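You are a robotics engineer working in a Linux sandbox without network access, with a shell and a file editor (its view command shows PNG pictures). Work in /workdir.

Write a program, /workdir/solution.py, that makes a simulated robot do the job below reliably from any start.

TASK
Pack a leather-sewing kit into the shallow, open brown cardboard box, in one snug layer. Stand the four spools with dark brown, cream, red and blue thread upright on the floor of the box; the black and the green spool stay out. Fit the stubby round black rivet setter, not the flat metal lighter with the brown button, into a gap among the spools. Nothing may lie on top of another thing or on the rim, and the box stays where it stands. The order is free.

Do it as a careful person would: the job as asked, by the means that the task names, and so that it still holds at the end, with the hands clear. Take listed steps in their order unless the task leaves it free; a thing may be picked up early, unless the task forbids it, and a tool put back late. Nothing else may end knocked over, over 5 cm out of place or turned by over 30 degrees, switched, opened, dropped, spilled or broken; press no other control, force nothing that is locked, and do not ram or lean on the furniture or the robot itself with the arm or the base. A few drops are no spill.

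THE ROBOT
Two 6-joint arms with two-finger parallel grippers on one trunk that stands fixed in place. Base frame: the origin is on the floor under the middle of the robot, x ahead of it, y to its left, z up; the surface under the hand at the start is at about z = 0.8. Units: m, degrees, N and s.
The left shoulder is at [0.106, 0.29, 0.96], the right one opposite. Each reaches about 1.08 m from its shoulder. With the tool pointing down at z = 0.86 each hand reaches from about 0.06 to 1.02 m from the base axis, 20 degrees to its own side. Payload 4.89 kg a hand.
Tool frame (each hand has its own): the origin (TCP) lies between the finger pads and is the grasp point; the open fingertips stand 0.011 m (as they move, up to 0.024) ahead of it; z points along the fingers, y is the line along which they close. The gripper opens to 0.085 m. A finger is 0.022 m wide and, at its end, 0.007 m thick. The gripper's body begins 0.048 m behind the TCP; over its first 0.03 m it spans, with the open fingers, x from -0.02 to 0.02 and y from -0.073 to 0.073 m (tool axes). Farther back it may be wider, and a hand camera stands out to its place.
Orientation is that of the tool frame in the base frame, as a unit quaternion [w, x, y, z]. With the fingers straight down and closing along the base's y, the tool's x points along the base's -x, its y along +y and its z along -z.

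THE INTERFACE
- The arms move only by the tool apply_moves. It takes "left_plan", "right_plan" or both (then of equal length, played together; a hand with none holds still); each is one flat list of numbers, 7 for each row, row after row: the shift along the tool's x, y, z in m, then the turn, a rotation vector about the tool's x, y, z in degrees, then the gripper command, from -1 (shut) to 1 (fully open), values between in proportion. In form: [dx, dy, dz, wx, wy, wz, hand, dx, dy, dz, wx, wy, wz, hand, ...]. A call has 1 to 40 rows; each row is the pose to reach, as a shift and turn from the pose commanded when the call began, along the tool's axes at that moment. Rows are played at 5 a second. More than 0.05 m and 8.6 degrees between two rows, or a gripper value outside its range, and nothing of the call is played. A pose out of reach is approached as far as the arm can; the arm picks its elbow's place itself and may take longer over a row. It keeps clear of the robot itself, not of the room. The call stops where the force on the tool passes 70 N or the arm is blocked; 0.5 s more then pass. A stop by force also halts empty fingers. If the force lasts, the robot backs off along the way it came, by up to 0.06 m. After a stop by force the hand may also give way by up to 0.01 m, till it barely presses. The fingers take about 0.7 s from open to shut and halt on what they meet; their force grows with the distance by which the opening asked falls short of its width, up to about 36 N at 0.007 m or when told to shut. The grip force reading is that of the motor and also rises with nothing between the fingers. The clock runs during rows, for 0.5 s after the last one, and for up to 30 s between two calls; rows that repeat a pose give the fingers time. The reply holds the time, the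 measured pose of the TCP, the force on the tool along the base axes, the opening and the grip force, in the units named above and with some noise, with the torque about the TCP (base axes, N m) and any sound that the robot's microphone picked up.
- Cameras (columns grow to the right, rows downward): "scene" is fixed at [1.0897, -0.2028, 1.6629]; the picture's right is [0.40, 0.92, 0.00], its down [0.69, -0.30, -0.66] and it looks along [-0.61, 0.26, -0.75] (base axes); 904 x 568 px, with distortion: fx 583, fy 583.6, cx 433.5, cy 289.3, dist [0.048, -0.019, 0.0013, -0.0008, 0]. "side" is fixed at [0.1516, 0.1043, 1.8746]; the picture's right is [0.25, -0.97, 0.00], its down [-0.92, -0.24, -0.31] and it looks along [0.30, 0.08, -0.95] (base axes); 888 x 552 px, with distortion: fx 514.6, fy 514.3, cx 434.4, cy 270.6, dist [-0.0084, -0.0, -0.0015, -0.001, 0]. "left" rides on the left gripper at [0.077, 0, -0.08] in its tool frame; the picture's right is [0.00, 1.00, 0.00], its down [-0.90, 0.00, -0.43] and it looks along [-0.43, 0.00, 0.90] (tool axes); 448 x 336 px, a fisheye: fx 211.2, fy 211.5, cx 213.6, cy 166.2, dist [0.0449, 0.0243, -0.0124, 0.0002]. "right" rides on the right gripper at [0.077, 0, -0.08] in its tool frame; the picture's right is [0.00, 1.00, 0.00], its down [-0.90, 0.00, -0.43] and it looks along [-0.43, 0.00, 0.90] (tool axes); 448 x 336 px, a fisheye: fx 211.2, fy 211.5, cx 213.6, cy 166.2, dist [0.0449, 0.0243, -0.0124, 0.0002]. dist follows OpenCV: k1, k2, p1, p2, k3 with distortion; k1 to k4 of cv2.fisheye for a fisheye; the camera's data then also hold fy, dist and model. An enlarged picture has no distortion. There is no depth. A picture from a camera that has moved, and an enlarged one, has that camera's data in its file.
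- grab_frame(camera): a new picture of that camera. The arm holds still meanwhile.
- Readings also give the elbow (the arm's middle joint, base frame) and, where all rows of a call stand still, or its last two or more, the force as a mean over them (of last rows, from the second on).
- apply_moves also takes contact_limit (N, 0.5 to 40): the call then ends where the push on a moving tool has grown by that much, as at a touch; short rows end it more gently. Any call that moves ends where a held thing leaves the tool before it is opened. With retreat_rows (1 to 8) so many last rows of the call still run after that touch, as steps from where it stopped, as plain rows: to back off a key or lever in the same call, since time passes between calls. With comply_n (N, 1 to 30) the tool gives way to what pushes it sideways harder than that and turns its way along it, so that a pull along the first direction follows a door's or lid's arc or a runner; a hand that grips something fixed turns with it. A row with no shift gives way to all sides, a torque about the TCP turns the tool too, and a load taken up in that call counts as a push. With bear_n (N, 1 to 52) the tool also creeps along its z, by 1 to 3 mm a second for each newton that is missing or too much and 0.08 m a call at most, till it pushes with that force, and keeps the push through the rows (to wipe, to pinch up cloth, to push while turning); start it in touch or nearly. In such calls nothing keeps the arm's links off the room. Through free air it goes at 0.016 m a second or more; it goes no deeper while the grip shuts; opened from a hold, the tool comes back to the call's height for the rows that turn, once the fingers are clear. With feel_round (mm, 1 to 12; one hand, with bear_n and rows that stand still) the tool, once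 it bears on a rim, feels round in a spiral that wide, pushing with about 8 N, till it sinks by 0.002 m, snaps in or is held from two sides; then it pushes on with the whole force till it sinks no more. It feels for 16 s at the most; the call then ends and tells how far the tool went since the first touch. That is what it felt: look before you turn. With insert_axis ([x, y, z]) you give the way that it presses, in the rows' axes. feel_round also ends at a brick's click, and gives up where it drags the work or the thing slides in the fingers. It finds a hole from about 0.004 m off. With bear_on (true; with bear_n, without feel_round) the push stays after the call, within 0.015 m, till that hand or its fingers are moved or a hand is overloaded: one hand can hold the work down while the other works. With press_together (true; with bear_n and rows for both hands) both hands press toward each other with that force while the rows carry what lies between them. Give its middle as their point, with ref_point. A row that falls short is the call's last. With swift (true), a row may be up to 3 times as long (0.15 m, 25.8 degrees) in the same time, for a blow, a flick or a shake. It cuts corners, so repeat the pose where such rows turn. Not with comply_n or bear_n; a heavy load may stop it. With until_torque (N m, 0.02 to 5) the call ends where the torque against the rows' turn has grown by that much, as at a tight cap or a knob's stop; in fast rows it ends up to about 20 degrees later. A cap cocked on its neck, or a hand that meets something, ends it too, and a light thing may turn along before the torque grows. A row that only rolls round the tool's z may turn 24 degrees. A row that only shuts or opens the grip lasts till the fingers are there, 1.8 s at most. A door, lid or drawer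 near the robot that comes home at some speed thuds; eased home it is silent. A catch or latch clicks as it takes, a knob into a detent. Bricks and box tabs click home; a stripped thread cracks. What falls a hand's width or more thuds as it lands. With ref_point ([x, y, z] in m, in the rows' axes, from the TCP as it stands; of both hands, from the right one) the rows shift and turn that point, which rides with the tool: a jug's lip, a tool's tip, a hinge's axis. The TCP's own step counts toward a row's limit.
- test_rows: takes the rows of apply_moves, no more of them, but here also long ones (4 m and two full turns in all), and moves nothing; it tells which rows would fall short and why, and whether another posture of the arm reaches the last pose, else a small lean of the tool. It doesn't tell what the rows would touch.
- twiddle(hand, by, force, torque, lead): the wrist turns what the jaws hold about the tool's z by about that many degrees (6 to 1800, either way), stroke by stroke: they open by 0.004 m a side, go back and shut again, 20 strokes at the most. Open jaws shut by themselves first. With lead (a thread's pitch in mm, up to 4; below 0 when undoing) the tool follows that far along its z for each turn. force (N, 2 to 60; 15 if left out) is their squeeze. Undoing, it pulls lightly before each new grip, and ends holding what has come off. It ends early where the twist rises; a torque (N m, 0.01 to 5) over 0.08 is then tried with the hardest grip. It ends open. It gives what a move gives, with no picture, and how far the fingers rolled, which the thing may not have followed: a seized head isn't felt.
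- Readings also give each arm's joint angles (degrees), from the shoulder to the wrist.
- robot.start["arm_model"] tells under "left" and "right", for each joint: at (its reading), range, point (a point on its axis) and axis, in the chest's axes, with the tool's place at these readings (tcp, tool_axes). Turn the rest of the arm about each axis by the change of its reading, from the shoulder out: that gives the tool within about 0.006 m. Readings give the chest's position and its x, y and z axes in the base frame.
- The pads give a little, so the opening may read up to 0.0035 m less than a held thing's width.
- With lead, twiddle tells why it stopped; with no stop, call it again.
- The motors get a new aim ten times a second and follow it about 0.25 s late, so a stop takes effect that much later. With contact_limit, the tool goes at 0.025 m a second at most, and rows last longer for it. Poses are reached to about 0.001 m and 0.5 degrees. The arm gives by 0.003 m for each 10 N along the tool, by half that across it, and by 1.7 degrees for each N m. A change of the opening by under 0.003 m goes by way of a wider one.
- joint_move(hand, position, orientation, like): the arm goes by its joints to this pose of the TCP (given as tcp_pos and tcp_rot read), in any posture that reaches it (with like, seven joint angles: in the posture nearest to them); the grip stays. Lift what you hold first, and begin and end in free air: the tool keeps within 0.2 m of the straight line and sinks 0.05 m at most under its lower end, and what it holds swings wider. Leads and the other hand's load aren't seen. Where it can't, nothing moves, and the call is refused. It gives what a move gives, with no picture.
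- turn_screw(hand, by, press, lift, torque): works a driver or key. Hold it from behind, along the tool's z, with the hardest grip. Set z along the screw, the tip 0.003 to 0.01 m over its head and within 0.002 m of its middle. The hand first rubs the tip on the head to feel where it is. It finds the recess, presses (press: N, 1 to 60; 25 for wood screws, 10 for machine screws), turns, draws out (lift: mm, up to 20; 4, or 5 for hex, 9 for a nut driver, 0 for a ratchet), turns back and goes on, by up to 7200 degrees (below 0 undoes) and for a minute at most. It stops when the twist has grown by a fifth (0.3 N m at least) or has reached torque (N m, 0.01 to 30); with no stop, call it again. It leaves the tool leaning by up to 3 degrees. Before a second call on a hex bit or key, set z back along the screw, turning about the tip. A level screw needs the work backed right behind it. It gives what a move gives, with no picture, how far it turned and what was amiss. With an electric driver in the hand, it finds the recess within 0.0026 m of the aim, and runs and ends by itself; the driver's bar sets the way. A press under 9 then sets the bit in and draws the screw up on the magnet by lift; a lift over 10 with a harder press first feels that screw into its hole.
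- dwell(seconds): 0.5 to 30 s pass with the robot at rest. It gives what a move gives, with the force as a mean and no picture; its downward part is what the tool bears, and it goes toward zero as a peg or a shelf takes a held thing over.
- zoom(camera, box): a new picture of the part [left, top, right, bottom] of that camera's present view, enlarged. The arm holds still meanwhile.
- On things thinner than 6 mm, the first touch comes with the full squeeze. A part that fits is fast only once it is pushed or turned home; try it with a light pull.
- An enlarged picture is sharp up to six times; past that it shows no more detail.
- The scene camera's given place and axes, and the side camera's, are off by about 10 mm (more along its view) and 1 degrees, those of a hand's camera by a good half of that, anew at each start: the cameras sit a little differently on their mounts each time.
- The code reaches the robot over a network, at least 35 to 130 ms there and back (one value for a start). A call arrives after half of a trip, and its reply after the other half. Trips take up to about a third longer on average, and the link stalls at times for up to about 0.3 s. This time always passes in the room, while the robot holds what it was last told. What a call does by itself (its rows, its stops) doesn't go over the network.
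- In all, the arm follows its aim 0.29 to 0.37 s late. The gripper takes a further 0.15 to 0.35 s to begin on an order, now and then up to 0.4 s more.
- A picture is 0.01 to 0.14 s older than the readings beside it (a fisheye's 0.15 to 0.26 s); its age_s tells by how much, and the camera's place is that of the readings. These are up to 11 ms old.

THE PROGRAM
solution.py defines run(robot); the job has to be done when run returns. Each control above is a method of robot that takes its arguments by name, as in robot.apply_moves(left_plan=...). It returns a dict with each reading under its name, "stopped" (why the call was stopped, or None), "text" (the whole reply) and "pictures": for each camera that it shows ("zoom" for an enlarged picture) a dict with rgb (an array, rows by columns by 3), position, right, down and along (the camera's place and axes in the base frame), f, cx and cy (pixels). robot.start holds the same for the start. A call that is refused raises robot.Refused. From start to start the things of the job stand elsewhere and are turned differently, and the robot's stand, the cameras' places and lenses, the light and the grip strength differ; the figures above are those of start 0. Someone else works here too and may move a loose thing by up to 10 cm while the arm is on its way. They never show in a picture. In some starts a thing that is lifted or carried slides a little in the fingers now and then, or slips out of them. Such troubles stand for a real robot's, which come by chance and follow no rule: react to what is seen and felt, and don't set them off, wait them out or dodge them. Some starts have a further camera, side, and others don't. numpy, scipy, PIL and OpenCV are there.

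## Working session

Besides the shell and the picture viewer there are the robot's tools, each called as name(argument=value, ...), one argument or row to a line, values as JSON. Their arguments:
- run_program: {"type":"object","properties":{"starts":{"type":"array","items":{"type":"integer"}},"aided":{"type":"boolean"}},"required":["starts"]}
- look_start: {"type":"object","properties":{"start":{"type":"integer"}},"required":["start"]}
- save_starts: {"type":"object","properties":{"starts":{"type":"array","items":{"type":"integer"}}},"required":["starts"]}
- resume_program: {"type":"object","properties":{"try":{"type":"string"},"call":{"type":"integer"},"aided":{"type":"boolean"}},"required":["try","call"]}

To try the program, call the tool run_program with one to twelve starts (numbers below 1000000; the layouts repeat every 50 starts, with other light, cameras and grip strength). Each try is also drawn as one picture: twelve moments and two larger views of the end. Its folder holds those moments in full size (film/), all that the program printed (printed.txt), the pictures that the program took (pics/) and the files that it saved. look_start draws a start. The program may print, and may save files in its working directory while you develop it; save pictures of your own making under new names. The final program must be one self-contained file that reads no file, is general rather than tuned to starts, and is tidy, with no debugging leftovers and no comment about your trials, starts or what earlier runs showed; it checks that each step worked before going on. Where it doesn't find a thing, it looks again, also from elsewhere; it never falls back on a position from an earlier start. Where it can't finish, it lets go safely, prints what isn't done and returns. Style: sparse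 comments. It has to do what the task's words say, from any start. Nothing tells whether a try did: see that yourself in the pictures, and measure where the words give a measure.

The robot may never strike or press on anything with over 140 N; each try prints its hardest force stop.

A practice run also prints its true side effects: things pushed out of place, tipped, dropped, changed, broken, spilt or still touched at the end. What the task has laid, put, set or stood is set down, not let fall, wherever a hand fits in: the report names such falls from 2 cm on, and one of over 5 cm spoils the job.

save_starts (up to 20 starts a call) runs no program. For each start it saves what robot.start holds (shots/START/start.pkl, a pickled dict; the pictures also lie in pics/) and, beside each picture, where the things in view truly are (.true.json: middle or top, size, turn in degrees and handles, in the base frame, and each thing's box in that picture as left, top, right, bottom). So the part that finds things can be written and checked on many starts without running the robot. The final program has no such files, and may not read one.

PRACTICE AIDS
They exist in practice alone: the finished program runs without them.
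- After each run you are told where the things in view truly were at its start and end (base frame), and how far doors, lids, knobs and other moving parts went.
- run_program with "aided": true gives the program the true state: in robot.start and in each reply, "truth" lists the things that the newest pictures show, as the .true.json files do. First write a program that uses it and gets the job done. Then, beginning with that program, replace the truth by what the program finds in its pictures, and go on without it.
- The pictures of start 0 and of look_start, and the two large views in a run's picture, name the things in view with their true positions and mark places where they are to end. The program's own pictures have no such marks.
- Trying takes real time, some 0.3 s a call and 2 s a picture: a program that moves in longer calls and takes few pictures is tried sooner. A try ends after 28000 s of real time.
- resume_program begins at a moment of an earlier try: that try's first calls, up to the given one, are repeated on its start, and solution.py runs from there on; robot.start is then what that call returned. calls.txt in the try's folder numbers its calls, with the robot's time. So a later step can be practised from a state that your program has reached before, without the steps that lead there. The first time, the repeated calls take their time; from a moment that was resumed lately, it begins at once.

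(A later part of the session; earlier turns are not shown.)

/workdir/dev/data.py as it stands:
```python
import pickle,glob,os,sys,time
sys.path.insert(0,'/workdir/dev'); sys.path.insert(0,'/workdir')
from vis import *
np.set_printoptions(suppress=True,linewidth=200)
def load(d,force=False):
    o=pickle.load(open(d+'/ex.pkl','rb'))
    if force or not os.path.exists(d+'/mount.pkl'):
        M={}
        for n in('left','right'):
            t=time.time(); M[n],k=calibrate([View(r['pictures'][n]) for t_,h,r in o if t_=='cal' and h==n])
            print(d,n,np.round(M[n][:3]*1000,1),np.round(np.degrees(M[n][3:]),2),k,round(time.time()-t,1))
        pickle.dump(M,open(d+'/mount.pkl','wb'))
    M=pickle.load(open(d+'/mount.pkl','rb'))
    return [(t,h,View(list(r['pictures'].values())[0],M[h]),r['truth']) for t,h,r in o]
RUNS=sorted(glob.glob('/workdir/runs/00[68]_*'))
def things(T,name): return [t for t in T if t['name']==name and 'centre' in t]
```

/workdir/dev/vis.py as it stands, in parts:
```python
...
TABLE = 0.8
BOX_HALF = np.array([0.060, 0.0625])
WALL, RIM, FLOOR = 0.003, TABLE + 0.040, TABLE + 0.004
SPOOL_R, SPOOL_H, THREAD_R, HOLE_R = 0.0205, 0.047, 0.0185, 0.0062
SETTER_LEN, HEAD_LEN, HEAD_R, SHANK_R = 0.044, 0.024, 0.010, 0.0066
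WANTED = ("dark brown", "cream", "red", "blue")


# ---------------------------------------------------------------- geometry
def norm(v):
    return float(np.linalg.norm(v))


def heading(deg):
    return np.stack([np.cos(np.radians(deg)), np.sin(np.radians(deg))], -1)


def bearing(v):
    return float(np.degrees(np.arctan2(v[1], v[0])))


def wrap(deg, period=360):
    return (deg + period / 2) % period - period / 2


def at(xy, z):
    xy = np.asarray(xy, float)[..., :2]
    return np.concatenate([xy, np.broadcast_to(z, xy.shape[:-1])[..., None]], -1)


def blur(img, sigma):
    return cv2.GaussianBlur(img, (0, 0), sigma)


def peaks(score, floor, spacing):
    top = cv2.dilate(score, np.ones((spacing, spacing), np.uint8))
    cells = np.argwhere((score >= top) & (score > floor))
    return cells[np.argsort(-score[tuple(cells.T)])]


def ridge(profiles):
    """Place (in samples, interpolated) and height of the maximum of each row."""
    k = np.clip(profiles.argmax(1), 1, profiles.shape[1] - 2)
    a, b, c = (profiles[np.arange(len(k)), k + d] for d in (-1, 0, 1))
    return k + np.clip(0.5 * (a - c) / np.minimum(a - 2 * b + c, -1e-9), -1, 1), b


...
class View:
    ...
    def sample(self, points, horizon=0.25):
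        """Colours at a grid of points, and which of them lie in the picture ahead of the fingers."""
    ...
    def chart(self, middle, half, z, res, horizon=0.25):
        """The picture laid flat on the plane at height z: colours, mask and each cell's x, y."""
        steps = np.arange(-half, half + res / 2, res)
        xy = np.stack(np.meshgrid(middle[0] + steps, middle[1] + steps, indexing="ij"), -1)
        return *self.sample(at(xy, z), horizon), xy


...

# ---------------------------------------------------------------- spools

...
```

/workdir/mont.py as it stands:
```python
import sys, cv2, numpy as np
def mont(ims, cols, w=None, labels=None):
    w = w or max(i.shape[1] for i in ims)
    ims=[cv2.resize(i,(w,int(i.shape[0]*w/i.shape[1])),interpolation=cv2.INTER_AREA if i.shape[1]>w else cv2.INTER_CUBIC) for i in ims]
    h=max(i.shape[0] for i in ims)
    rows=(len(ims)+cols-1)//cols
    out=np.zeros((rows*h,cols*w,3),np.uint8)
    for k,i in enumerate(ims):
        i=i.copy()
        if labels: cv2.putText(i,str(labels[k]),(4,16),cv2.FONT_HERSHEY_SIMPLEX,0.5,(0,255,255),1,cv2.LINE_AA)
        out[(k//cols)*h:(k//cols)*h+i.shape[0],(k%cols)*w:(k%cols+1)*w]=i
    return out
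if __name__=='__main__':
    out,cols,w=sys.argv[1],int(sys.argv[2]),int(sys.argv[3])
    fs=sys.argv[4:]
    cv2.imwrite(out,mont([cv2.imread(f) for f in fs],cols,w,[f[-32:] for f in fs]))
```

View /workdir/v/a.png

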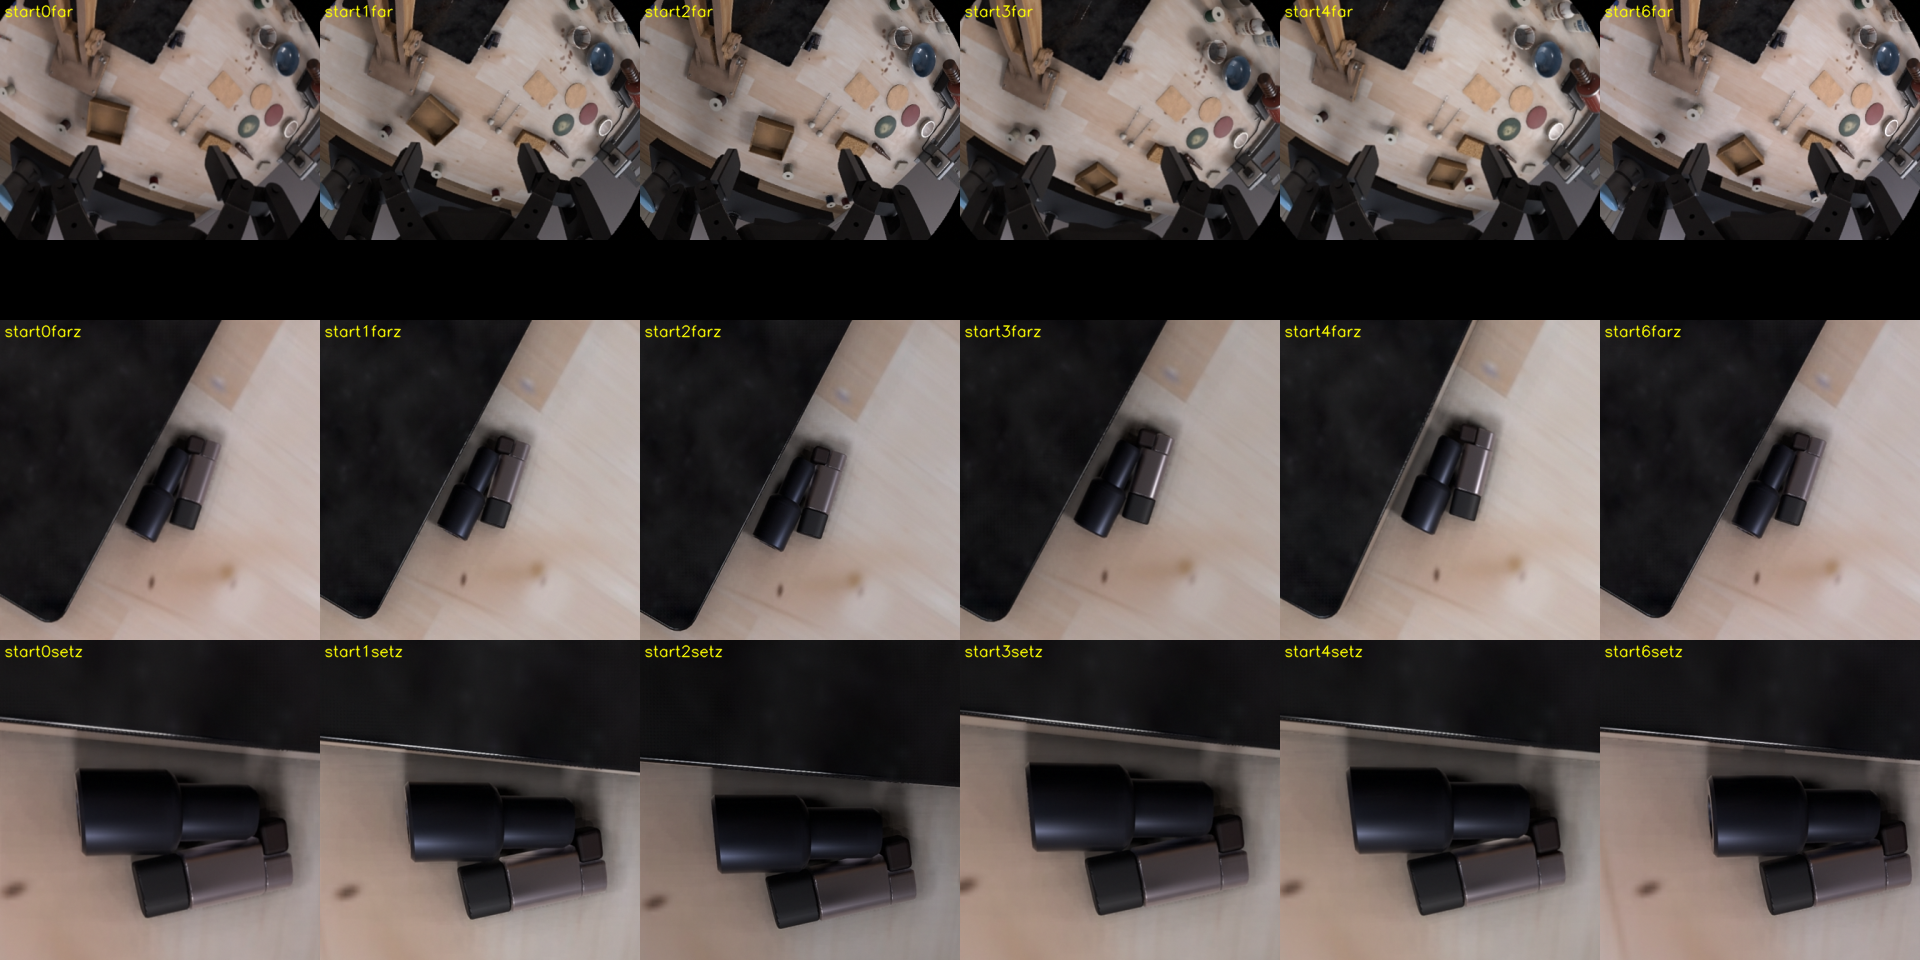

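```bash
cd /workdir/dev && python3 - <<'EOF'
s=open('vis.py').read()
head=s[:s.index("# ---------------------------------------------------------------- spools")]
head+='''def fit_outline(view, outline, feature, xy, yaw, reaches):
    """Slides an outline onto edges where feature falls outward: its pose and which points found one."""
    for reach in reaches:
        offsets = np.arange(-reach, reach + FINE / 2, FINE)
        points, normals = outline(xy, yaw, view.pos)
        colours, seen = view.sample(points[:, None] + offsets[:, None] * normals[:, None])
        place, height = ridge(-np.gradient(cv2.GaussianBlur(feature(colours), (9, 1), 1.5), axis=1))
        gaps, usable, step = offsets[0] + place * FINE, seen.all(1) & (height > 0.015), np.zeros(3)
        terms = np.c_[normals[:, :2], np.cross(points - at(xy, 0), normals)[:, 2]]
        for scale in np.geomspace(reach, 0.0006, 8):
            w = usable / np.hypot(1, ((gaps - terms @ step) / scale) ** 2)
            step = np.linalg.lstsq(terms * w[:, None], gaps * w, rcond=1e-3)[0]
        xy, yaw = xy + step[:2], yaw + np.degrees(step[2])
    return xy, yaw, usable & (np.abs(gaps - terms @ step) < 0.0012)


def best_matches(feature, xy, inside, yaws, floor):
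    """Where a shape stands out most from its surroundings in a chart, as (score, xy, yaw)."""
    res = xy[1, 0, 0] - xy[0, 0, 0]
    cells = np.moveaxis(np.mgrid[-1:1:2j * round(0.12 / res) + 1j, -1:1:2j * round(0.12 / res) + 1j], 0, -1)
    cells *= res * round(0.12 / res)
    scores = []
    for yaw in yaws:
        body, around = inside(cells @ frame(yaw).T)
        scores.append(cv2.filter2D(feature, -1, body / body.sum() - around / around.sum()))
    best, turned = np.max(scores, 0), np.argmax(scores, 0)
    return [(float(best[r, c]), xy[r, c], yaws[turned[r, c]])
            for r, c in peaks(best, floor, 2 * round(0.015 / res) + 1)]


# ---------------------------------------------------------------- spools

def fit_top(view, xy, z):
    """Centre of a spool's upper flange near xy, or None if what lies there is no such flange."""
    rays, radii = heading(np.arange(0, 360, 10)), np.arange(0, 0.027, FINE)
    inner = (radii > 0.003) & (radii < 0.0095)
    for _ in range(3):
        colours, seen = view.sample(at(xy + rays[:, None] * radii[:, None], z))
        grey = cv2.GaussianBlur(colours.mean(2), (9, 1), 1.5)
        edge = radii[inner][0] + ridge(np.gradient(grey, axis=1)[:, inner])[0] * FINE
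        terms, keep = np.c_[rays, np.ones(len(rays))], np.ones(len(rays), bool)
        for limit in (0.0012, 0.0007):
            circle = np.linalg.lstsq(terms[keep], edge[keep], rcond=None)[0]
            keep = np.abs(terms @ circle - edge) < limit
        xy = xy + circle[:2]

    def band(r0, r1):
        return np.log(colours[:, (radii >= r0) & (radii <= r1)] + 8).mean(1)

    flange, beyond = band(0.009, 0.016), band(0.0225, 0.0255)
    round_hole = seen[:, inner].all() and keep.mean() > 0.7 and abs(circle[2] - HOLE_R) < 0.0011
    dark_hole = np.percentile((flange - band(0.002, 0.0045)).mean(1), 15) > 0.3
    plain = np.percentile(np.abs(band(0.009, 0.012) - band(0.014, 0.017)).max(1), 70) < 0.06
    paler = np.median((beyond - flange) @ [1, -1, 0]) > 0.015
    return xy if round_hole and dark_hole and plain and paler else None


def spool_tops(view, middle, half, z):
    img, seen, xy = view.chart(middle, half, z, 0.0015)
    grey = np.log(img.mean(2) + 8)
    r = np.hypot(*np.mgrid[-12:13, -12:13]) * 0.0015
    disc, ring = (m.astype(np.float32) / m.sum() for m in (r < 0.005, (r > 0.009) & (r < 0.017)))
    flange = cv2.filter2D(grey, -1, ring)
    spread = np.sqrt(np.maximum(cv2.filter2D(grey * grey, -1, ring) - flange ** 2, 0))
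    score = (flange - cv2.filter2D(grey, -1, disc) - 2 * spread) * seen
    tops = []
    for r, c in peaks(score, 0.06, 13)[:25]:
        top = fit_top(view, xy[r, c], z)
        if top is not None and all(norm(top - other) > SPOOL_R for other in tops):
            tops.append(top)
    return tops


def colour_name(thread, flange):
    ratio = np.log((thread + 3) / (flange + 3))
    red, blue = ratio[0] - ratio[1], ratio[2] - ratio[1]
    if red > 0.58:
        return "red"
    if blue - red > 0.3 and blue > 0.1:
        return "blue"
    if ratio.mean() > -0.75 and red > -0.12:
        return "cream"
    return "dark brown" if red > 0.13 else "other"


def thread_colour(view, xy):
    facing = heading(bearing(view.pos[:2] - xy) + np.linspace(-35, 35, 15))[:, None]
    thread, _ = view.sample(at(xy + THREAD_R * facing + np.zeros((8, 1)), TABLE + np.linspace(0.010, 0.028, 8)))
    flange, _ = view.sample(at(xy + 0.014 * facing, TABLE + SPOOL_H))
    return colour_name(np.median(thread, (0, 1)), np.median(flange, (0, 1)))


# ---------------------------------------------------------------- box

def brownness(img):
    return np.log((img[..., 0] + 10) / (img[..., 2] + 10))


def box_shape(uv):
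    out = np.abs(uv).max(-1)
    return (out > 0.025) & (out < 0.058), (out > 0.069) & (out < 0.083)


def box_outline(xy, yaw, eye):
    points, normals = [], []
    for side in range(4):
        (out, run), half = frame(yaw + 90 * side), BOX_HALF[side % 2]
        z = RIM if (eye[:2] - xy) @ out < half else TABLE
        points.append(at(xy + half * out + np.linspace(-0.052, 0.052, 27)[:, None] * run, z))
        normals.append(np.tile(at(out, 0), (27, 1)))
    return np.concatenate(points), np.concatenate(normals)


def box_guesses(view):
    img, seen, xy = view.chart(view.pos, 0.4, RIM - 0.015, 0.004)
    brown, light = brownness(img), img.mean(2)
    wood = np.median(brown[seen & (light >= np.median(light[seen]))])
    return best_matches(np.clip((brown - wood) / 0.45, 0, 1) * seen, xy, box_shape, np.arange(0, 90, 7.5), 0.4)


def fit_box(view, xy, yaw, reaches=(0.012, 0.005, 0.003)):
    """The box's middle, the heading of its shorter width, and the share of each side that is seen there."""
    xy, yaw, backed = fit_outline(view, box_outline, brownness, xy, yaw, reaches)
    return xy, yaw, backed.reshape(4, -1).mean(1)


# ---------------------------------------------------------------- setter

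def darkness(img):
    return -np.log(img[..., 0] + 12)


def setter_shape(uv):
    along, across = uv[..., 0], np.abs(uv[..., 1])
    shoulder = HEAD_LEN - SETTER_LEN / 2
    out = np.maximum(np.abs(along) - SETTER_LEN / 2,
                     np.minimum(np.maximum(across - HEAD_R, along - shoulder), across - SHANK_R))
    return out < -0.0005, (out > 0.0005) & (out < 0.004)


def rod_outline(centre, yaw, eye, sections):
    """Outline, seen from eye, of a lying round thing made of sections (from, to, radius)."""
    axis = at(heading(yaw), 0)
    up = (eye - centre) - axis * ((eye - centre) @ axis)
    distance, up = norm(up), up / norm(up)
    side = np.cross(up, axis)
    points, normals = [], []
    for start, end, radius in sections:
        for sign in (-1, 1):
            normal = sign * side * np.sqrt(1 - (radius / distance) ** 2) + up * radius / distance
            for along in np.arange(start + 0.002, end - 0.0015, 0.0015):
                points.append(centre + along * axis + radius * normal)
                normals.append(normal)
    for sign, along, radius in ((-1, *sections[0][::2]), (1, *sections[-1][1:])):
        bulge = -up if sign * ((eye - centre) @ axis - along) > 0 else up
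        for across in np.arange(0.002 - radius, radius - 0.0015, 0.001):
            points.append(centre + along * axis + across * side + np.sqrt(radius ** 2 - across ** 2) * bulge)
            normals.append(sign * axis)
    return np.array(points), np.array(normals)


def setter_guesses(view, middle, half, ground, res):
    img, seen, xy = view.chart(middle, half, ground + HEAD_R, res)
    dark = blur(darkness(img), 0.7)
    span = 2 * round(0.022 / res) + 1
    small = cv2.morphologyEx(dark, cv2.MORPH_TOPHAT, np.ones((span, span), np.uint8))
    return best_matches(small * seen, xy, setter_shape, np.arange(0, 360, 10), 0.25)


def fit_setter(view, xy, yaw, ground):
    """The setter's middle, the heading from its head to its shank, and how well its outline fits."""
    half, shoulder = SETTER_LEN / 2, HEAD_LEN - SETTER_LEN / 2

    def outline(xy, yaw, eye):
        return rod_outline(at(xy, ground + HEAD_R), yaw, eye, [(-half, shoulder, HEAD_R), (shoulder, half, SHANK_R)])

    xy, yaw, backed = fit_outline(view, outline, darkness, xy, yaw, (0.003, 0.002, 0.0015))
    cells = np.stack(np.meshgrid(np.linspace(-0.019, 0.019, 20), np.linspace(-0.005, 0.005, 7)), -1)
    body = view.sample(at(xy + cells @ frame(yaw), ground + HEAD_R))[0]
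    around = view.sample(at(xy + 0.035 * heading(np.arange(0, 360, 5))[None], ground))[0]
    black = np.percentile(body[..., 0], 75) / np.percentile(around[..., 0], 80)
    return xy, yaw, backed.mean(), black, np.median(brownness(body)) - np.median(brownness(around))
'''
head=head.replace('WANTED = ("dark brown", "cream", "red", "blue")\n','WANTED = ("dark brown", "cream", "red", "blue")\nFINE = 0.00025\n')
head=head.replace('''def bearing(v):''','''def frame(deg):
    return heading(np.array([deg, deg + 90]))


def bearing(v):''')
open('vis.py','w').write(head)
EOF
cat > t8.py <<'EOF'
from data import *
for d in RUNS:
    D=load(d)
    for tag,h,v,T in D:
        S=things(T,'rivet setter')
        if not S or tag not in('far','farz','setz','set','boxz'): continue
        c=np.array(S[0]['centre']); ty=S[0]['yaw']+90
        ground=FLOOR if tag=='boxz' else TABLE
        if tag=='boxz' and c[0]>0.7: continue
        t=time.time()
        if tag in('far','set'):
            g=setter_guesses(v,v.pos,0.35,TABLE,0.002)
            print(d[-6:],tag,h[0],' '.join('%.2f(%d)'%(s,norm(xy-c[:2])*1000) for s,xy,y in g[:6]),'%.1fs'%(time.time()-t))
        else:
            g=setter_guesses(v,c[:2]+0.004,0.06,ground,0.001)
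            out=''
            for s,xy,y in g[:3]:
                xy,yaw,b,bl,br=fit_setter(v,xy,y,ground)
                out+=' | s%.2f %s %.1f b%.2f bl%.2f br%.2f'%(s,np.round((xy-c[:2])*1000,1),wrap(yaw-ty),b,bl,br)
            print(d[-6:],tag,h[0],out,'%.1fs'%(time.time()-t))
EOF
python3 t8.py
```

```text
start0 far l 0.82(293) 0.81(292) 0.79(285) 0.77(382) 0.65(391) 0.64(1) 0.7s
start0 farz l  | s0.73 [0.7 1.7] -179.0 b0.75 bl0.14 br-0.23 0.4s
start0 far r 0.63(16) 0.39(392) 0.39(409) 0.36(355) 0.35(427) 0.35(463) 0.4s
start0 farz r  | s0.80 [ 2.3 17.8] -2.7 b0.83 bl0.04 br-0.27 0.3s
start0 set l 0.87(182) 0.80(131) 0.70(2) 0.63(347) 0.62(291) 0.39(223) 0.5s
start0 setz l  | s0.77 [-0.3  3. ] -179.5 b0.94 bl0.14 br-0.22 0.3s
start0 boxz l  | s0.72 [-47.1 -20.8] 107.8 b0.31 bl0.31 br0.55 | s0.65 [  5.6 -29.6] -123.5 b0.48 bl0.20 br0.48 | s0.55 [-32.4 -54. ] -64.2 b0.30 bl1.05 br-0.11 0.3s
start1 far l 0.82(286) 0.81(298) 0.76(283) 0.76(384) 0.70(1) 0.60(399) 0.5s
start1 farz l  | s0.77 [1.8 4.1] -179.0 b0.82 bl0.13 br-0.23 0.4s
start1 far r 0.94(580) 0.68(18) 0.41(386) 0.41(409) 0.37(371) 0.37(355) 0.5s
start1 farz r  | s0.79 [ 1.8 21.5] -2.1 b0.83 bl0.05 br-0.30 0.3s
start1 set l 0.90(187) 0.84(128) 0.76(4) 0.68(337) 0.68(350) 0.64(295) 0.5s
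start1 setz l  | s0.74 [0.  4.2] 177.0 b0.73 bl0.12 br-0.24 0.3s
start1 boxz l  | s0.76 [-47.2   9.6] -86.6 b0.71 bl0.16 br0.67 | s0.73 [-16.8 -55.6] 0.1 b0.61 bl0.19 br0.72 | s0.68 [-0.7  2.5] 171.1 b0.75 bl0.27 br-0.53 0.3s
start2 far l 0.87(289) 0.87(304) 0.81(381) 0.77(289) 0.72(2) 0.69(382) 0.5s
start2 farz l  | s0.69 [2.4 4.4] -178.8 b0.78 bl0.13 br-0.22 0.4s
start2 far r 0.72(14) 0.49(375) 0.49(268) 0.41(391) 0.41(410) 0.38(356) 0.5s
start2 farz r  | s0.77 [ 1.  13.9] 1.9 b0.94 bl0.06 br-0.30 0.4s
start2 set l 0.99(173) 0.87(129) 0.72(336) 0.71(1) 0.63(293) 0.37(223) 0.5s
start2 setz l  | s0.73 [-0.4  4.6] -4.4 b0.87 bl0.12 br-0.14 0.4s
start3 far l 0.72(293) 0.66(1) 0.59(370) 0.54(354) 0.45(313) 0.40(244) 0.5s
start3 farz l  | s0.71 [1.1 0.4] 166.4 b0.84 bl0.16 br-0.28 0.4s
start3 far r 0.71(17) 0.47(224) 0.43(407) 0.41(373) 0.41(252) 0.38(353) 0.5s
start3 farz r  | s0.76 [ 0.5 17.7] 4.2 b0.92 bl0.04 br-0.17 0.4s
start3 set l 0.93(175) 0.87(130) 0.75(2) 0.68(344) 0.63(298) 0.35(216) 0.5s
start3 setz l  | s0.83 [1.7 2.3] -179.4 b0.88 bl0.13 br-0.24 0.4s
start3 boxz l  | s0.67 [-54.   22.8] -159.2 b0.53 bl0.23 br0.69 | s0.63 [ 4.2 -0.8] -169.3 b0.86 bl0.24 br-0.43 | s0.62 [-19.5 -49.9] 96.8 b0.56 bl0.23 br0.54 0.4s
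start4 far l 0.75(282) 0.60(406) 0.59(2) 0.51(412) 0.42(287) 0.40(270) 0.5s
start4 farz l  | s0.75 [ 0.4 -0.1] 166.3 b0.77 bl0.17 br-0.29 0.4s
start4 far r 0.83(18) 0.67(281) 0.57(207) 0.50(526) 0.45(392) 0.44(411) 0.5s
start4 farz r  | s0.81 [ 0.9 16.9] -1.0 b0.96 bl0.03 br-0.26 | s0.46 [  5.9 -29.3] -84.4 b0.35 bl0.97 br-0.02 0.4s
start4 set l 0.84(135) 0.81(191) 0.73(1) 0.69(343) 0.69(332) 0.65(167) 0.5s
start4 setz l  | s0.80 [0.6 5.1] -6.2 b0.81 bl0.27 br-0.16 0.4s
start4 boxz l  | s0.71 [-56.5 -22.9] 91.6 b0.17 bl0.51 br0.49 | s0.65 [ -5.9 -54.5] -171.5 b0.39 bl0.31 br0.50 | s0.61 [ 0.1 -0.9] -0.9 b0.92 bl0.41 br-0.64 0.4s
start6 far l 0.83(290) 0.81(283) 0.78(293) 0.72(384) 0.71(380) 0.69(1) 0.5s
start6 farz l  | s0.73 [2.3 0.4] 166.8 b0.79 bl0.16 br-0.27 0.4s
start6 far r 0.52(275) 0.52(19) 0.47(10) 0.43(391) 0.42(410) 0.40(408) 0.5s
start6 farz r  | s0.57 [-3.9 -4.6] -72.0 b0.70 bl0.16 br-0.20 0.3s
start6 set l 0.82(125) 0.76(193) 0.72(344) 0.70(1) 0.67(162) 0.67(288) 0.5s
start6 setz l  | s0.78 [1.  3.1] -179.4 b0.86 bl0.12 br-0.23 0.3s
start6 boxz l  | s0.74 [-44.3  23.1] 89.8 b0.73 bl0.25 br0.41 | s0.61 [0.1 0.4] 172.6 b0.68 bl0.23 br-0.54 | s0.59 [-29.9 -56.4] 11.7 b0.56 bl0.28 br0.63 0.4s
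start7 far l 0.80(284) 0.77(387) 0.60(365) 0.58(428) 0.53(10) 0.53(265) 0.5s
start7 farz l  | s0.61 [ -3.8 -12.8] -74.2 b0.52 bl0.24 br-0.18 0.4s
start7 far r 1.01(493) 0.54(308) 0.51(344) 0.49(10) 0.48(371) 0.42(385) 0.5s
start7 farz r  | s0.66 [4.4 3.9] 170.3 b0.75 bl0.14 br-0.27 0.4s
start7 set l 0.80(129) 0.75(188) 0.68(325) 0.65(288) 0.61(162) 0.58(1) 0.6s
start7 setz l  | s0.70 [-7.1 -2.8] -71.6 b0.74 bl0.24 br-0.17 0.4s
start7 boxz l  | s0.76 [-54.5   0.4] -173.9 b0.62 bl0.19 br0.64 | s0.61 [-20.  -51.9] -4.5 b0.23 bl0.61 br0.50 | s0.61 [ 3.7 -1.1] -169.4 b0.81 bl0.31 br-0.45 0.4s
```

```bash
cd /workdir/dev && cat > t9.py <<'EOF'
from data import *
from mont import mont
ims=[];L=[]
half, shoulder = SETTER_LEN / 2, HEAD_LEN - SETTER_LEN / 2
for d in (RUNS[0],RUNS[3],RUNS[6]):
    D=load(d)
    for tag,h,v,T in D:
        S=things(T,'rivet setter')
        if not S or tag not in('farz','setz','boxz'): continue
        c=np.array(S[0]['centre']); ty=S[0]['yaw']+90
        if tag=='boxz' and c[0]>0.7: continue
        P,N=rod_outline(c,ty,v.pos,[(-half, shoulder, HEAD_R), (shoulder, half, SHANK_R)])
        s=np.arange(-0.04,0.04,0.0002)
        G=c[:2]+np.stack(np.meshgrid(s,s),-1)@frame(ty)
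        img,_=v.sample(at(G,c[2])); img=np.clip(255*(img/255)**0.6,0,255).astype(np.uint8)[...,::-1].copy()
        Q=v.pos+(P-v.pos)*((c[2]-v.pos[2])/(P[:,2]-v.pos[2]))[:,None]
        for q in ((Q[:,:2]-c[:2])@frame(ty).T+0.04)/0.0002: cv2.circle(img,(int(q[0]),int(q[1])),1,(0,255,0),-1)
        ims.append(img);L.append(d[-6:]+tag+h)
cv2.imwrite('/workdir/v/a.png',mont(ims,4,400,L))
EOF
python3 t9.py
```

```text
(no output)
```

View /workdir/v/a.png

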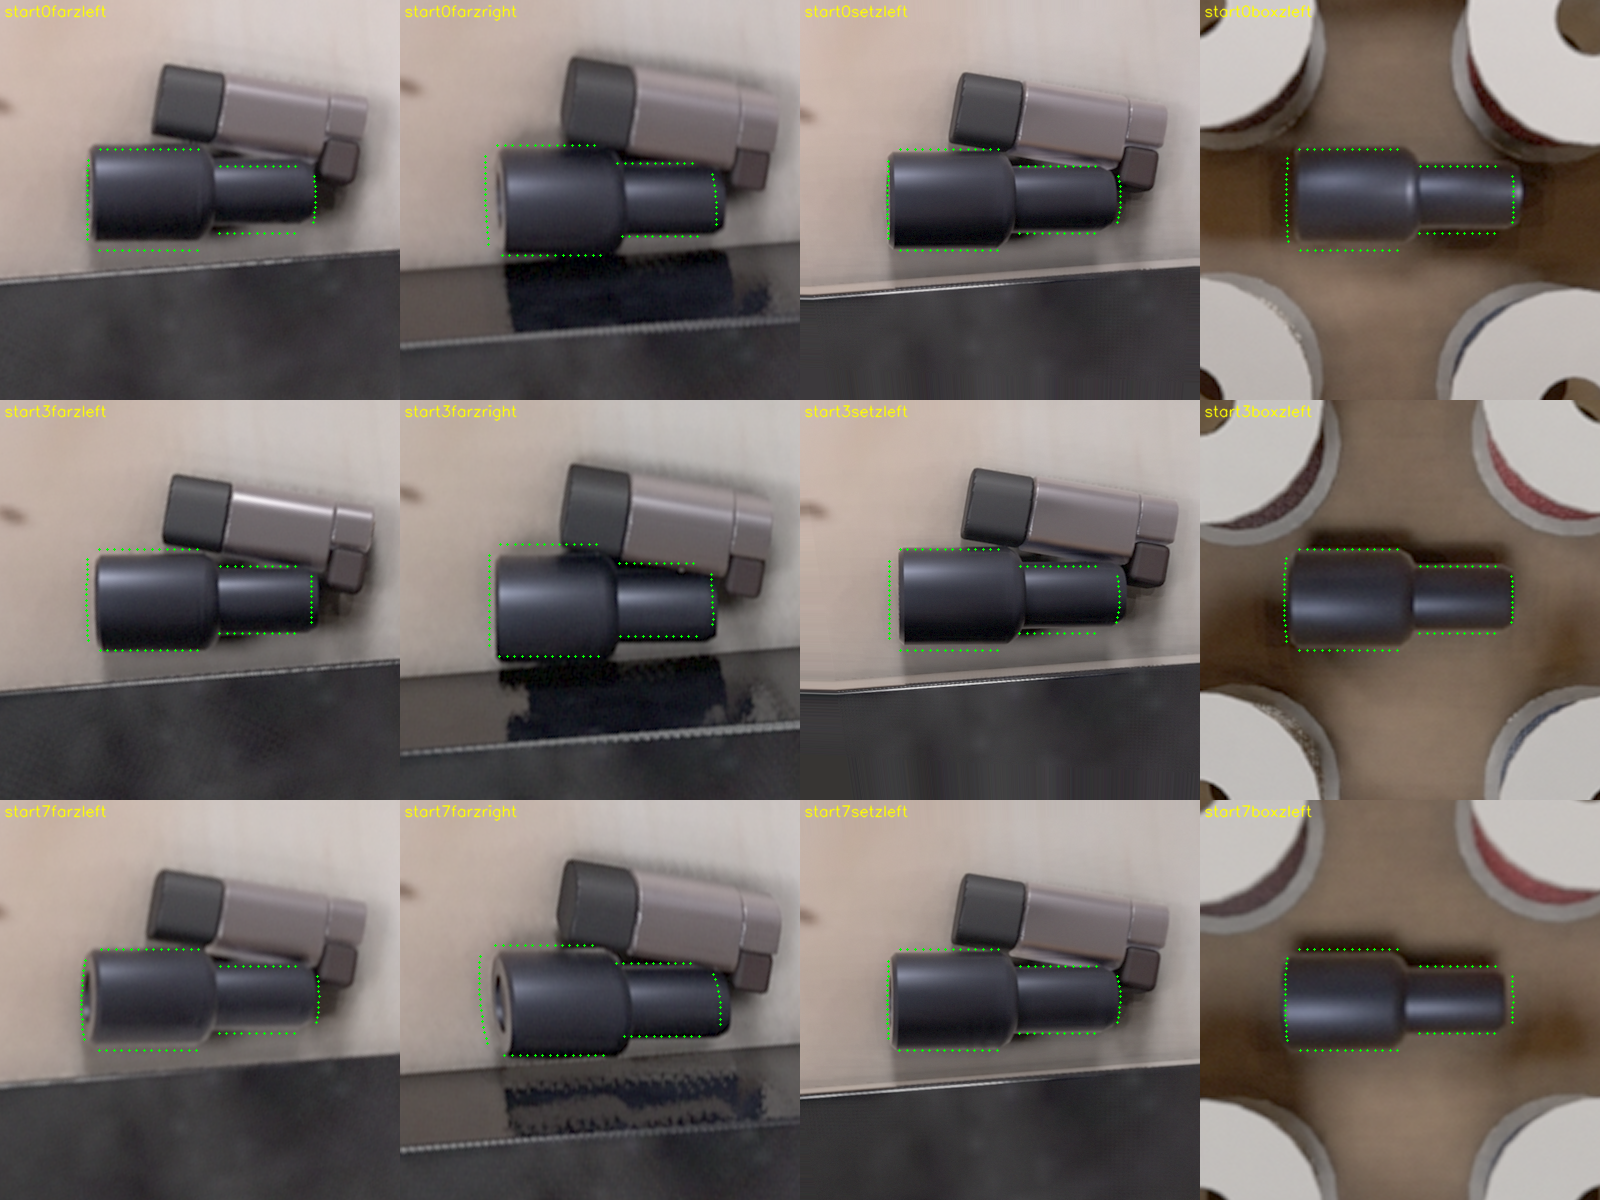

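```bash
cd /workdir/dev && cat > t9.py <<'EOF'
from data import *
from mont import mont
ims=[];L=[]
for d in (RUNS[0],RUNS[3],RUNS[4],RUNS[6]):
    D=load(d)
    for tag,h,v,T in D:
        S=things(T,'rivet setter')
        if not S or tag not in('far','farz','setz','boxz') or h=='right': continue
        c=np.array(S[0]['centre']); ty=S[0]['yaw']+90
        if tag=='boxz' and c[0]>0.7: continue
        s=np.arange(-0.05,0.05,0.0005)
        G=c[:2]+np.stack(np.meshgrid(s,s),-1)@frame(ty)
        img,_=v.sample(at(G,c[2]))
        b=-brownness(img); 
        f2=np.log(img[...,2]+6)-np.log(img[...,0]+6)-0.25*np.log(img[...,0]+25)+1
        for f in (b,f2):
            ims.append(cv2.applyColorMap(np.clip(150+f*300,0,255).astype(np.uint8),cv2.COLORMAP_TURBO));L.append(d[-6:]+tag)
cv2.imwrite('/workdir/v/a.png',mont(ims,8,200,L))
EOF
python3 t9.py
```

```text
(no output)
```

View /workdir/v/a.png

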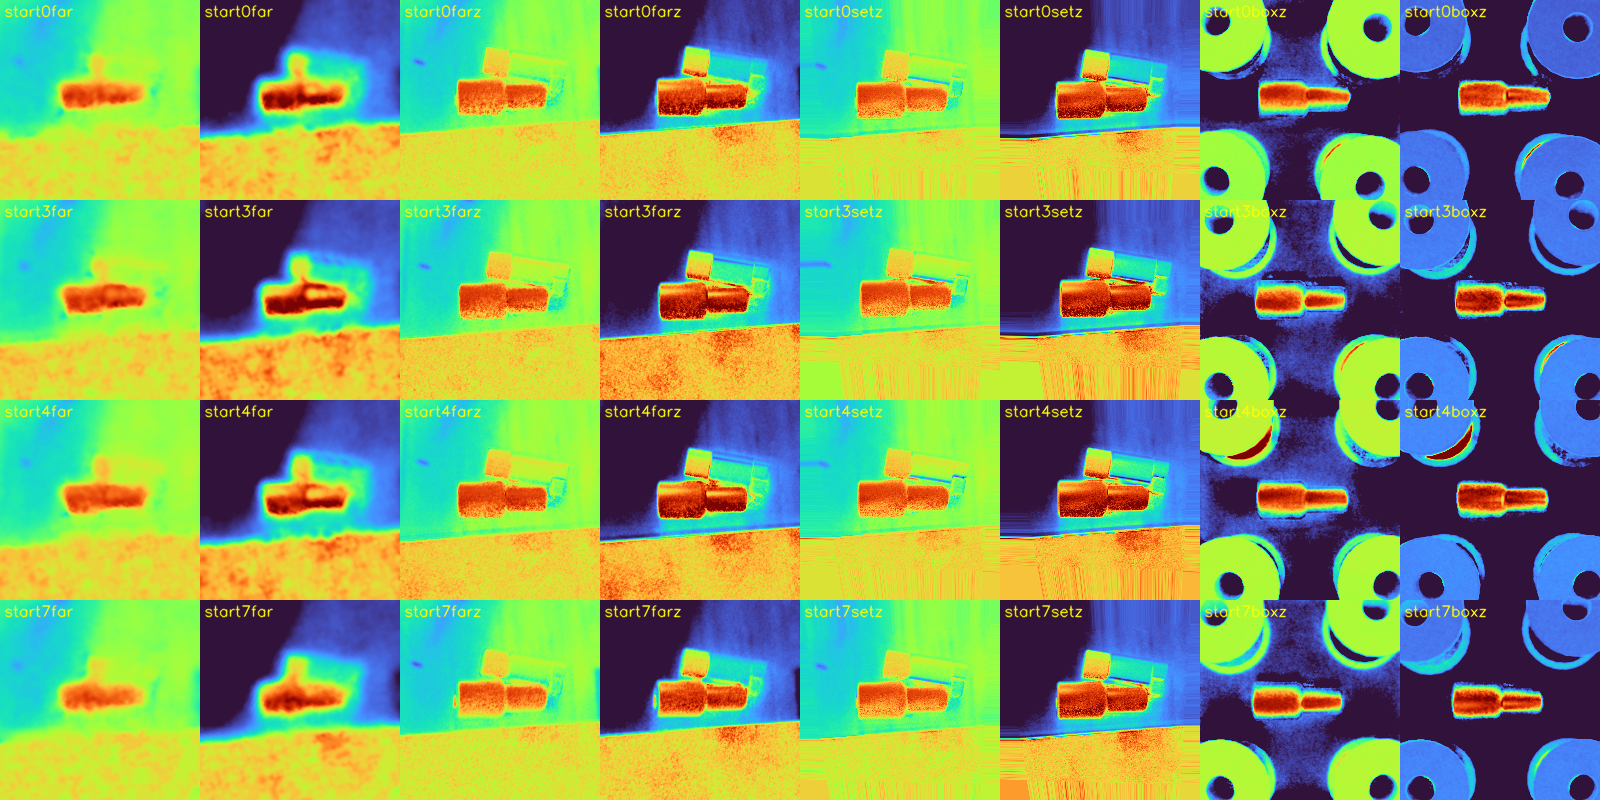

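```bash
cd /workdir/dev && python3 - <<'EOF'
s=open('vis.py').read()
s=s.replace('''def darkness(img):
    return -np.log(img[..., 0] + 12)
''','''def blued(img):
    """High on the setter's blue-black steel, lower on wood, card, stone and bright metal."""
    return np.log((img[..., 2] + 6) / (img[..., 0] + 6)) - 0.25 * np.log(img[..., 0] / 25 + 1)
''')
s=s.replace("SETTER_LEN, HEAD_LEN, HEAD_R, SHANK_R = 0.044, 0.024, 0.010, 0.0066","SETTER_LEN, HEAD_LEN, HEAD_R, SHANK_R = 0.044, 0.024, 0.0095, 0.006")
a=s.index("def setter_guesses"); b=s.index("def fit_setter")
s=s[:a]+'''def setter_guesses(view, middle, half, ground, res):
    img, seen, xy = view.chart(middle, half, ground + HEAD_R, res)
    wood = np.median(brownness(img)[seen]) if ground == TABLE else 0.2
    steel = np.clip(blur(blued(img), 0.7) + wood, 0, 0.4) * seen
    return best_matches(steel, xy, setter_shape, np.arange(0, 360, 7.5), 0.08)


'''+s[b:]
s=s.replace("outline, darkness, xy","outline, blued, xy")
open('vis.py','w').write(s)
EOF
python3 t8.py
```

```text
start0 far l 0.20(379) 0.14(1) 0.13(360) 0.09(83) 0.9s
start0 farz l  | s0.10 [ 1.3 -1.7] -0.9 b1.00 bl0.18 br-0.27 0.5s
start0 far r 0.16(20) 0.8s
start0 farz r  | s0.22 [ 2.4 20.4] -10.6 b0.76 bl0.06 br-0.29 0.5s
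start0 set l 0.16(1) 0.6s
start0 setz l  | s0.12 [ 0.2 -0.3] -0.7 b0.97 bl0.17 br-0.26 0.5s
start0 boxz l  | s0.12 [ 0.  -1.4] -0.6 b0.89 bl0.24 br-0.61 0.4s
start1 far l 0.21(378) 0.17(2) 0.13(364) 0.09(66) 0.8s
start1 farz l  | s0.12 [2.2 0.6] -0.5 b1.00 bl0.18 br-0.28 0.5s
start1 far r 0.24(581) 0.21(22) 0.09(188) 0.7s
start1 farz r  | s0.25 [ 1.7 22.9] -5.5 b0.81 bl0.05 br-0.31 0.5s
start1 set l 0.18(2) 0.09(90) 0.7s
start1 setz l  | s0.12 [0.1 1.7] -0.6 b0.99 bl0.18 br-0.26 0.5s
start1 boxz l  | s0.13 [-0.6 -1.1] 13.7 b0.84 bl0.50 br-0.59 0.5s
start2 far l 0.24(386) 0.19(3) 0.14(356) 0.09(68) 0.7s
start2 farz l  | s0.12 [2.8 1. ] -0.7 b1.00 bl0.18 br-0.27 0.5s
start2 far r 0.21(16) 0.7s
start2 farz r  | s0.27 [ 0.7 17.4] -10.7 b0.76 bl0.07 br-0.33 0.5s
start2 set l 0.18(2) 0.7s
start2 setz l  | s0.12 [-0.1 -0.7] -0.6 b0.96 bl0.16 br-0.26 0.5s
start3 far l 0.21(382) 0.14(1) 0.11(360) 0.11(352) 0.10(80) 0.7s
start3 farz l  | s0.12 [1.8 0.2] -1.1 b0.99 bl0.19 br-0.29 0.5s
start3 far r 0.14(3) 0.7s
start3 farz r  | s0.17 [ 2.  23.2] -173.9 b0.67 bl0.11 br-0.23 | s0.14 [1.1 1.8] -1.2 b1.00 bl0.22 br-0.32 0.5s
start3 set l 0.17(4) 0.7s
start3 setz l  | s0.12 [ 2. -1.] -0.7 b0.96 bl0.17 br-0.28 0.5s
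start3 boxz l  | s0.14 [ 1.2 -0.1] -0.3 b1.00 bl0.29 br-0.59 0.5s
start4 far l 0.19(374) 0.18(380) 0.17(394) 0.11(3) 0.08(115) 0.7s
start4 farz l  | s0.11 [ 1.  -0.3] -0.7 b0.99 bl0.21 br-0.29 0.5s
start4 far r 0.16(16) 0.7s
start4 farz r  | s0.22 [ 1.6 21. ] -3.6 b0.89 bl0.05 br-0.31 0.5s
start4 set l 0.17(1) 0.08(73) 0.7s
start4 setz l  | s0.12 [ 0.8 -1. ] -0.8 b0.97 bl0.18 br-0.28 0.5s
start4 boxz l  | s0.16 [ 0.6 -1.1] -2.1 b0.83 bl0.42 br-0.62 0.5s
start6 far l 0.18(376) 0.15(3) 0.11(357) 0.7s
start6 farz l  | s0.13 [2.5 0.4] -0.7 b0.96 bl0.17 br-0.28 0.5s
start6 far r 0.18(5) 0.12(26) 0.10(179) 0.10(152) 0.09(91) 0.08(74) 0.7s
start6 farz r  | s0.17 [2.9 2.3] -1.4 b0.97 bl0.17 br-0.30 | s0.13 [ 1.7 22.1] -176.1 b0.63 bl0.05 br-0.18 0.5s
start6 set l 0.18(3) 0.12(86) 0.7s
start6 setz l  | s0.13 [ 1.9 -0.2] -0.2 b0.92 bl0.18 br-0.28 0.5s
start6 boxz l  | s0.16 [1.  0.1] 0.4 b0.97 bl0.25 br-0.55 0.4s
start7 far l 0.13(362) 0.11(2) 0.09(383) 0.6s
start7 farz l  0.5s
start7 far r 0.24(490) 0.10(5) 0.09(208) 0.7s
start7 farz r  | s0.15 [2.6 1.1] -1.3 b0.96 bl0.17 br-0.30 0.5s
start7 set l 0.12(0) 0.10(86) 0.7s
start7 setz l  | s0.11 [ 1.1 -0.2] -0.9 b0.99 bl0.17 br-0.26 0.5s
start7 boxz l  | s0.15 [ 0.4 -1.1] -0.2 b0.99 bl0.42 br-0.62 0.5s
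```

```bash
cd /workdir && df -h . | tail -1; python3 - <<'EOF'
import pickle,numpy as np
s=pickle.load(open('shots/0/start.pkl','rb'))
print(s.keys())
for k,v in s['arm_model'].items(): print(k, v)
o=pickle.load(open('runs/008_start1/ex.pkl','rb'))
for t,h,r in o[:1]+o[7:8]:
    print(t,h,r.keys(),r['text'][:600]); print({k:v for k,v in list(r['pictures'].values())[0].items() if k!='rgb'})
EOF
sed -n 1,12p runs/008_start1/calls.txt | cut -c1-250; cat runs/008_start2/printed.txt | head -50
```

```text
/dev/vda        252G  1.8G   80G   3% /
dict_keys(['stopped', 'text', 't', 'left_tcp_pos', 'left_tcp_rot', 'left_ft_force', 'left_moment', 'left_finger_gap', 'left_grasp_force', 'left_joint angles', 'left_elbow', 'right_tcp_pos', 'right_tcp_rot', 'right_ft_force', 'right_moment', 'right_finger_gap', 'right_grasp_force', 'right_joint angles', 'right_elbow', 'chest position', 'chest axes', 'pictures', 'arm_model'])
left {'at': [-19.53, -1.43, 0.0, 109.17, 107.74, 90.0, -19.54], 'range': [[-170.0, 170.0], [-95.0, 112.0], [0.0, 0.0], [2.0, 164.0], [-66.0, 273.0], [-170.0, 170.0], [-175.0, 175.0]], 'point': [[0.06, 0.42, 0.0], [0.1061, 0.2899, 0.0], [0.1061, 0.2899, 0.0], [0.0524, 0.4099, 0.4249], [0.4042, 0.5347, 0.3054], [0.4467, 0.415, 0.3054], [0.5409, 0.4484, 0.2054]], 'axis': [[0.0, 0.0, -1.0], [-0.3344, 0.9424, 0.0], [0.0, 0.0, 0.0], [-0.3344, 0.9424, 0.0], [0.3344, -0.9424, 0.0], [0.9424, 0.3344, 0.0], [0.0, 0.0001, 1.0]], 'slides': [False, False, False, False, False, False, False], 'tcp': [0.5409, 0.4484, 0.0634], 'tool_axes': [[-1.0, 0.0002, 0.0], [0.0002, 1.0, -0.0001], [0.0, -0.0001, -1.0]]}
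right {'at': [29.07, 7.46, 0.0, 86.25, 93.78, 90.05, 28.99], 'range': [[-170.0, 170.0], [-95.0, 112.0], [0.0, 0.0], [2.0, 164.0], [-66.0, 273.0], [-170.0, 170.0], [-175.0, 175.0]], 'point': [[0.06, -0.42, 0.0], [-0.007, -0.2994, 0.0], [-0.007, -0.2994, 0.0], [0.1049, -0.3871, 0.4214], [0.4468, -0.197, 0.396], [0.3851, -0.086, 0.396], [0.4726, -0.0374, 0.2962]], 'axis': [[0.0, 0.0, 1.0], [-0.4858, 0.8741, 0.0], [0.0, 0.0, 0.0], [-0.4858, 0.8741, 0.0], [0.4858, -0.8741, 0.0], [-0.8741, -0.4858, -0.0012], [0.0014, -0.0002, -1.0]], 'slides': [False, False, False, False, False, False, False], 'tcp': [0.4728, -0.0375, 0.1541], 'tool_axes': [[-1.0, -0.0013, -0.0014], [-0.0013, 1.0, -0.0002], [0.0014, -0.0002, -1.0]]}
cal left dict_keys(['stopped', 'text', 'taken', 'truth', 'pictures']) taken
{'position': array([0.374 , 0.4808, 1.2007]), 'right': array([0.002 , 1.    , 0.0057]), 'down': array([ 0.9056, -0.0043,  0.424 ]), 'along': array([ 0.424 ,  0.0043, -0.9056]), 'f': 211.2, 'cx': 213.6, 'cy': 166.2, 'fy': 211.5, 'dist': array([ 0.0449,  0.0243, -0.0124,  0.0002]), 'model': 'fisheye', 'age_s': 0.247}
farz left dict_keys(['stopped', 'text', '4.56 times; it has an f, cx and cy of its own', 'truth', 'pictures']) 4.56 times; it has an f, cx and cy of its own
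{'position': array([0.8067, 0.1181, 1.2302]), 'right': array([ 0.4947, -0.8691,  0.0053]), 'down': array([-0.7861, -0.445 ,  0.4289]), 'along': array([-0.3704, -0.2164, -0.9033]), 'f': 963.4, 'cx': 91.0, 'cy': 778.4, 'age_s': 0.227}
1 2.3 s apply_moves
2 4.5 s apply_moves
3 5.7 s apply_moves
4 5.8 s grab_frame
5 8.7 s apply_moves
6 8.7 s grab_frame
7 11.7 s apply_moves
8 11.8 s grab_frame
9 14.6 s apply_moves
10 14.7 s grab_frame
11 19.3 s apply_moves
12 19.4 s grab_frame
4 spools
grip 75.6 gap 0.0385 34.1 (array([-0.,  0., 20.]), [0.578, 0.244, 0.824], 0) []
lift 77.1 gap 0.0385 33.7 (array([-1.,  0., 21.]), [0.579, 0.246, 0.893], 0) []
over 80.2 gap 0.0385 34.4 (array([-1.,  0., 26.]), [0.559, 0.033, 0.89], 0) []
down 83.7 gap 0.0385 33.7 (array([-1., -0., 32.]), [0.557, 0.033, 0.827], 0) []
   dz 0.018082380952380905
regrip 88.0 gap 0.0378 33.4 (array([-1., -0., 38.]), [0.558, 0.032, 0.827], 0) []
down2 93.5 gap 0.0378 34.0 (array([-0.,  1., 37.]), [0.584, 0.015, 0.828], 1) []
placed [-0. -0.] 0 [0.542, 0.042, 0.82] -80.0
grip 111.7 gap 0.0383 33.4 (array([-2.,  0., 18.]), [0.445, -0.076, 0.823], 0) []
lift 113.2 gap 0.0383 33.6 (array([-2.,  0., 17.]), [0.446, -0.078, 0.898], 0) []
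over 115.8 gap 0.0383 33.7 (array([-2., -0., 21.]), [0.532, 0.024, 0.896], 1) []
down 119.8 gap 0.0383 33.2 (array([-1.,  0., 21.]), [0.532, 0.025, 0.828], 1) []
   dz 0.007382380952380974
regrip 125.6 gap 0.038 33.6 (array([-1.,  0., 37.]), [0.532, 0.026, 0.828], 0) []
down2 130.9 gap 0.038 33.0 (array([-0.,  0., 37.]), [0.511, 0.001, 0.828], 0) []
placed [ 1. -0.] 0 [0.543, 0.043, 0.82] -80.0
grip 145.8 gap 0.0401 33.4 (array([ 2., -0., 16.]), [0.378, -0.436, 0.824], 0) []
lift 147.2 gap 0.0401 34.2 (array([ 2.,  0., 16.]), [0.377, -0.433, 0.9], 0) []
over 152.4 gap 0.0401 33.5 (array([ 2., -0., 16.]), [0.554, 0.06, 0.9], 1) []
down 156.5 gap 0.0401 33.6 (array([ 2., -0., 16.]), [0.555, 0.062, 0.828], 0) []
   dz 0.002382380952380969
regrip 162.7 gap 0.0402 33.7 (array([ 0.,  0., 38.]), [0.554, 0.06, 0.828], 0) []
down2 166.3 gap 0.0402 33.5 (array([ 1.,  0., 39.]), [0.561, 0.071, 0.827], 0) []
placed [-13. -14.] 0 [0.543, 0.044, 0.82] -80.0
SPOOL MOVED [ 0.358 -0.351  0.823] [ 0.401 -0.43   0.823] 0
grip 184.8 gap 0.0399 33.6 (array([ 1.,  1., 17.]), [0.401, -0.43, 0.824], 0) []
lift 186.3 gap 0.0399 33.5 (array([ 1.,  0., 16.]), [0.399, -0.429, 0.9], 0) []
over 191.4 gap 0.0399 33.5 (array([ 1.,  0., 17.]), [0.526, 0.055, 0.899], 0) []
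down 193.6 gap 0.0399 33.8 (array([ 1.,  1., 17.]), [0.528, 0.054, 0.875], 1) []
   dz 0.0503823809523809
regrip 198.6 gap 0.0001 24.1 (array([26.,  2., 38.]), [0.511, 0.036, 0.832], 62) []
down2 201.8 gap 0.0001 27.8 (array([27.,  4., 38.]), [0.508, 0.036, 0.831], 64) []
placed [  8. -36.] 64 [0.537, 0.042, 0.82] -78.0
sgrip 222.1 gap 0.0238 33.6 (array([ 1.,  9., 28.]), [0.865, 0.088, 0.81], 98) []
slift 224.3 gap 0.0238 34.0 (array([ 1.,  9., 29.]), [0.865, 0.089, 0.874], 98) []
smid 226.3 gap 0.0238 33.9 (array([ 1.,  9., 29.]), [0.656, 0.091, 0.879], 105) []
sover 230.1 gap 0.0238 33.7 (array([ 0.,  9., 29.]), [0.54, 0.033, 0.883], 105) []
LOST setter {'name': 'rivet setter', 'centre': [0.54, 0.033, 0.883], 'size': [0.02, 0.02, 0.044], 'yaw': -166.0, 'tilt': 105, 'foot_top_z': [0.866, 0.9]}
```

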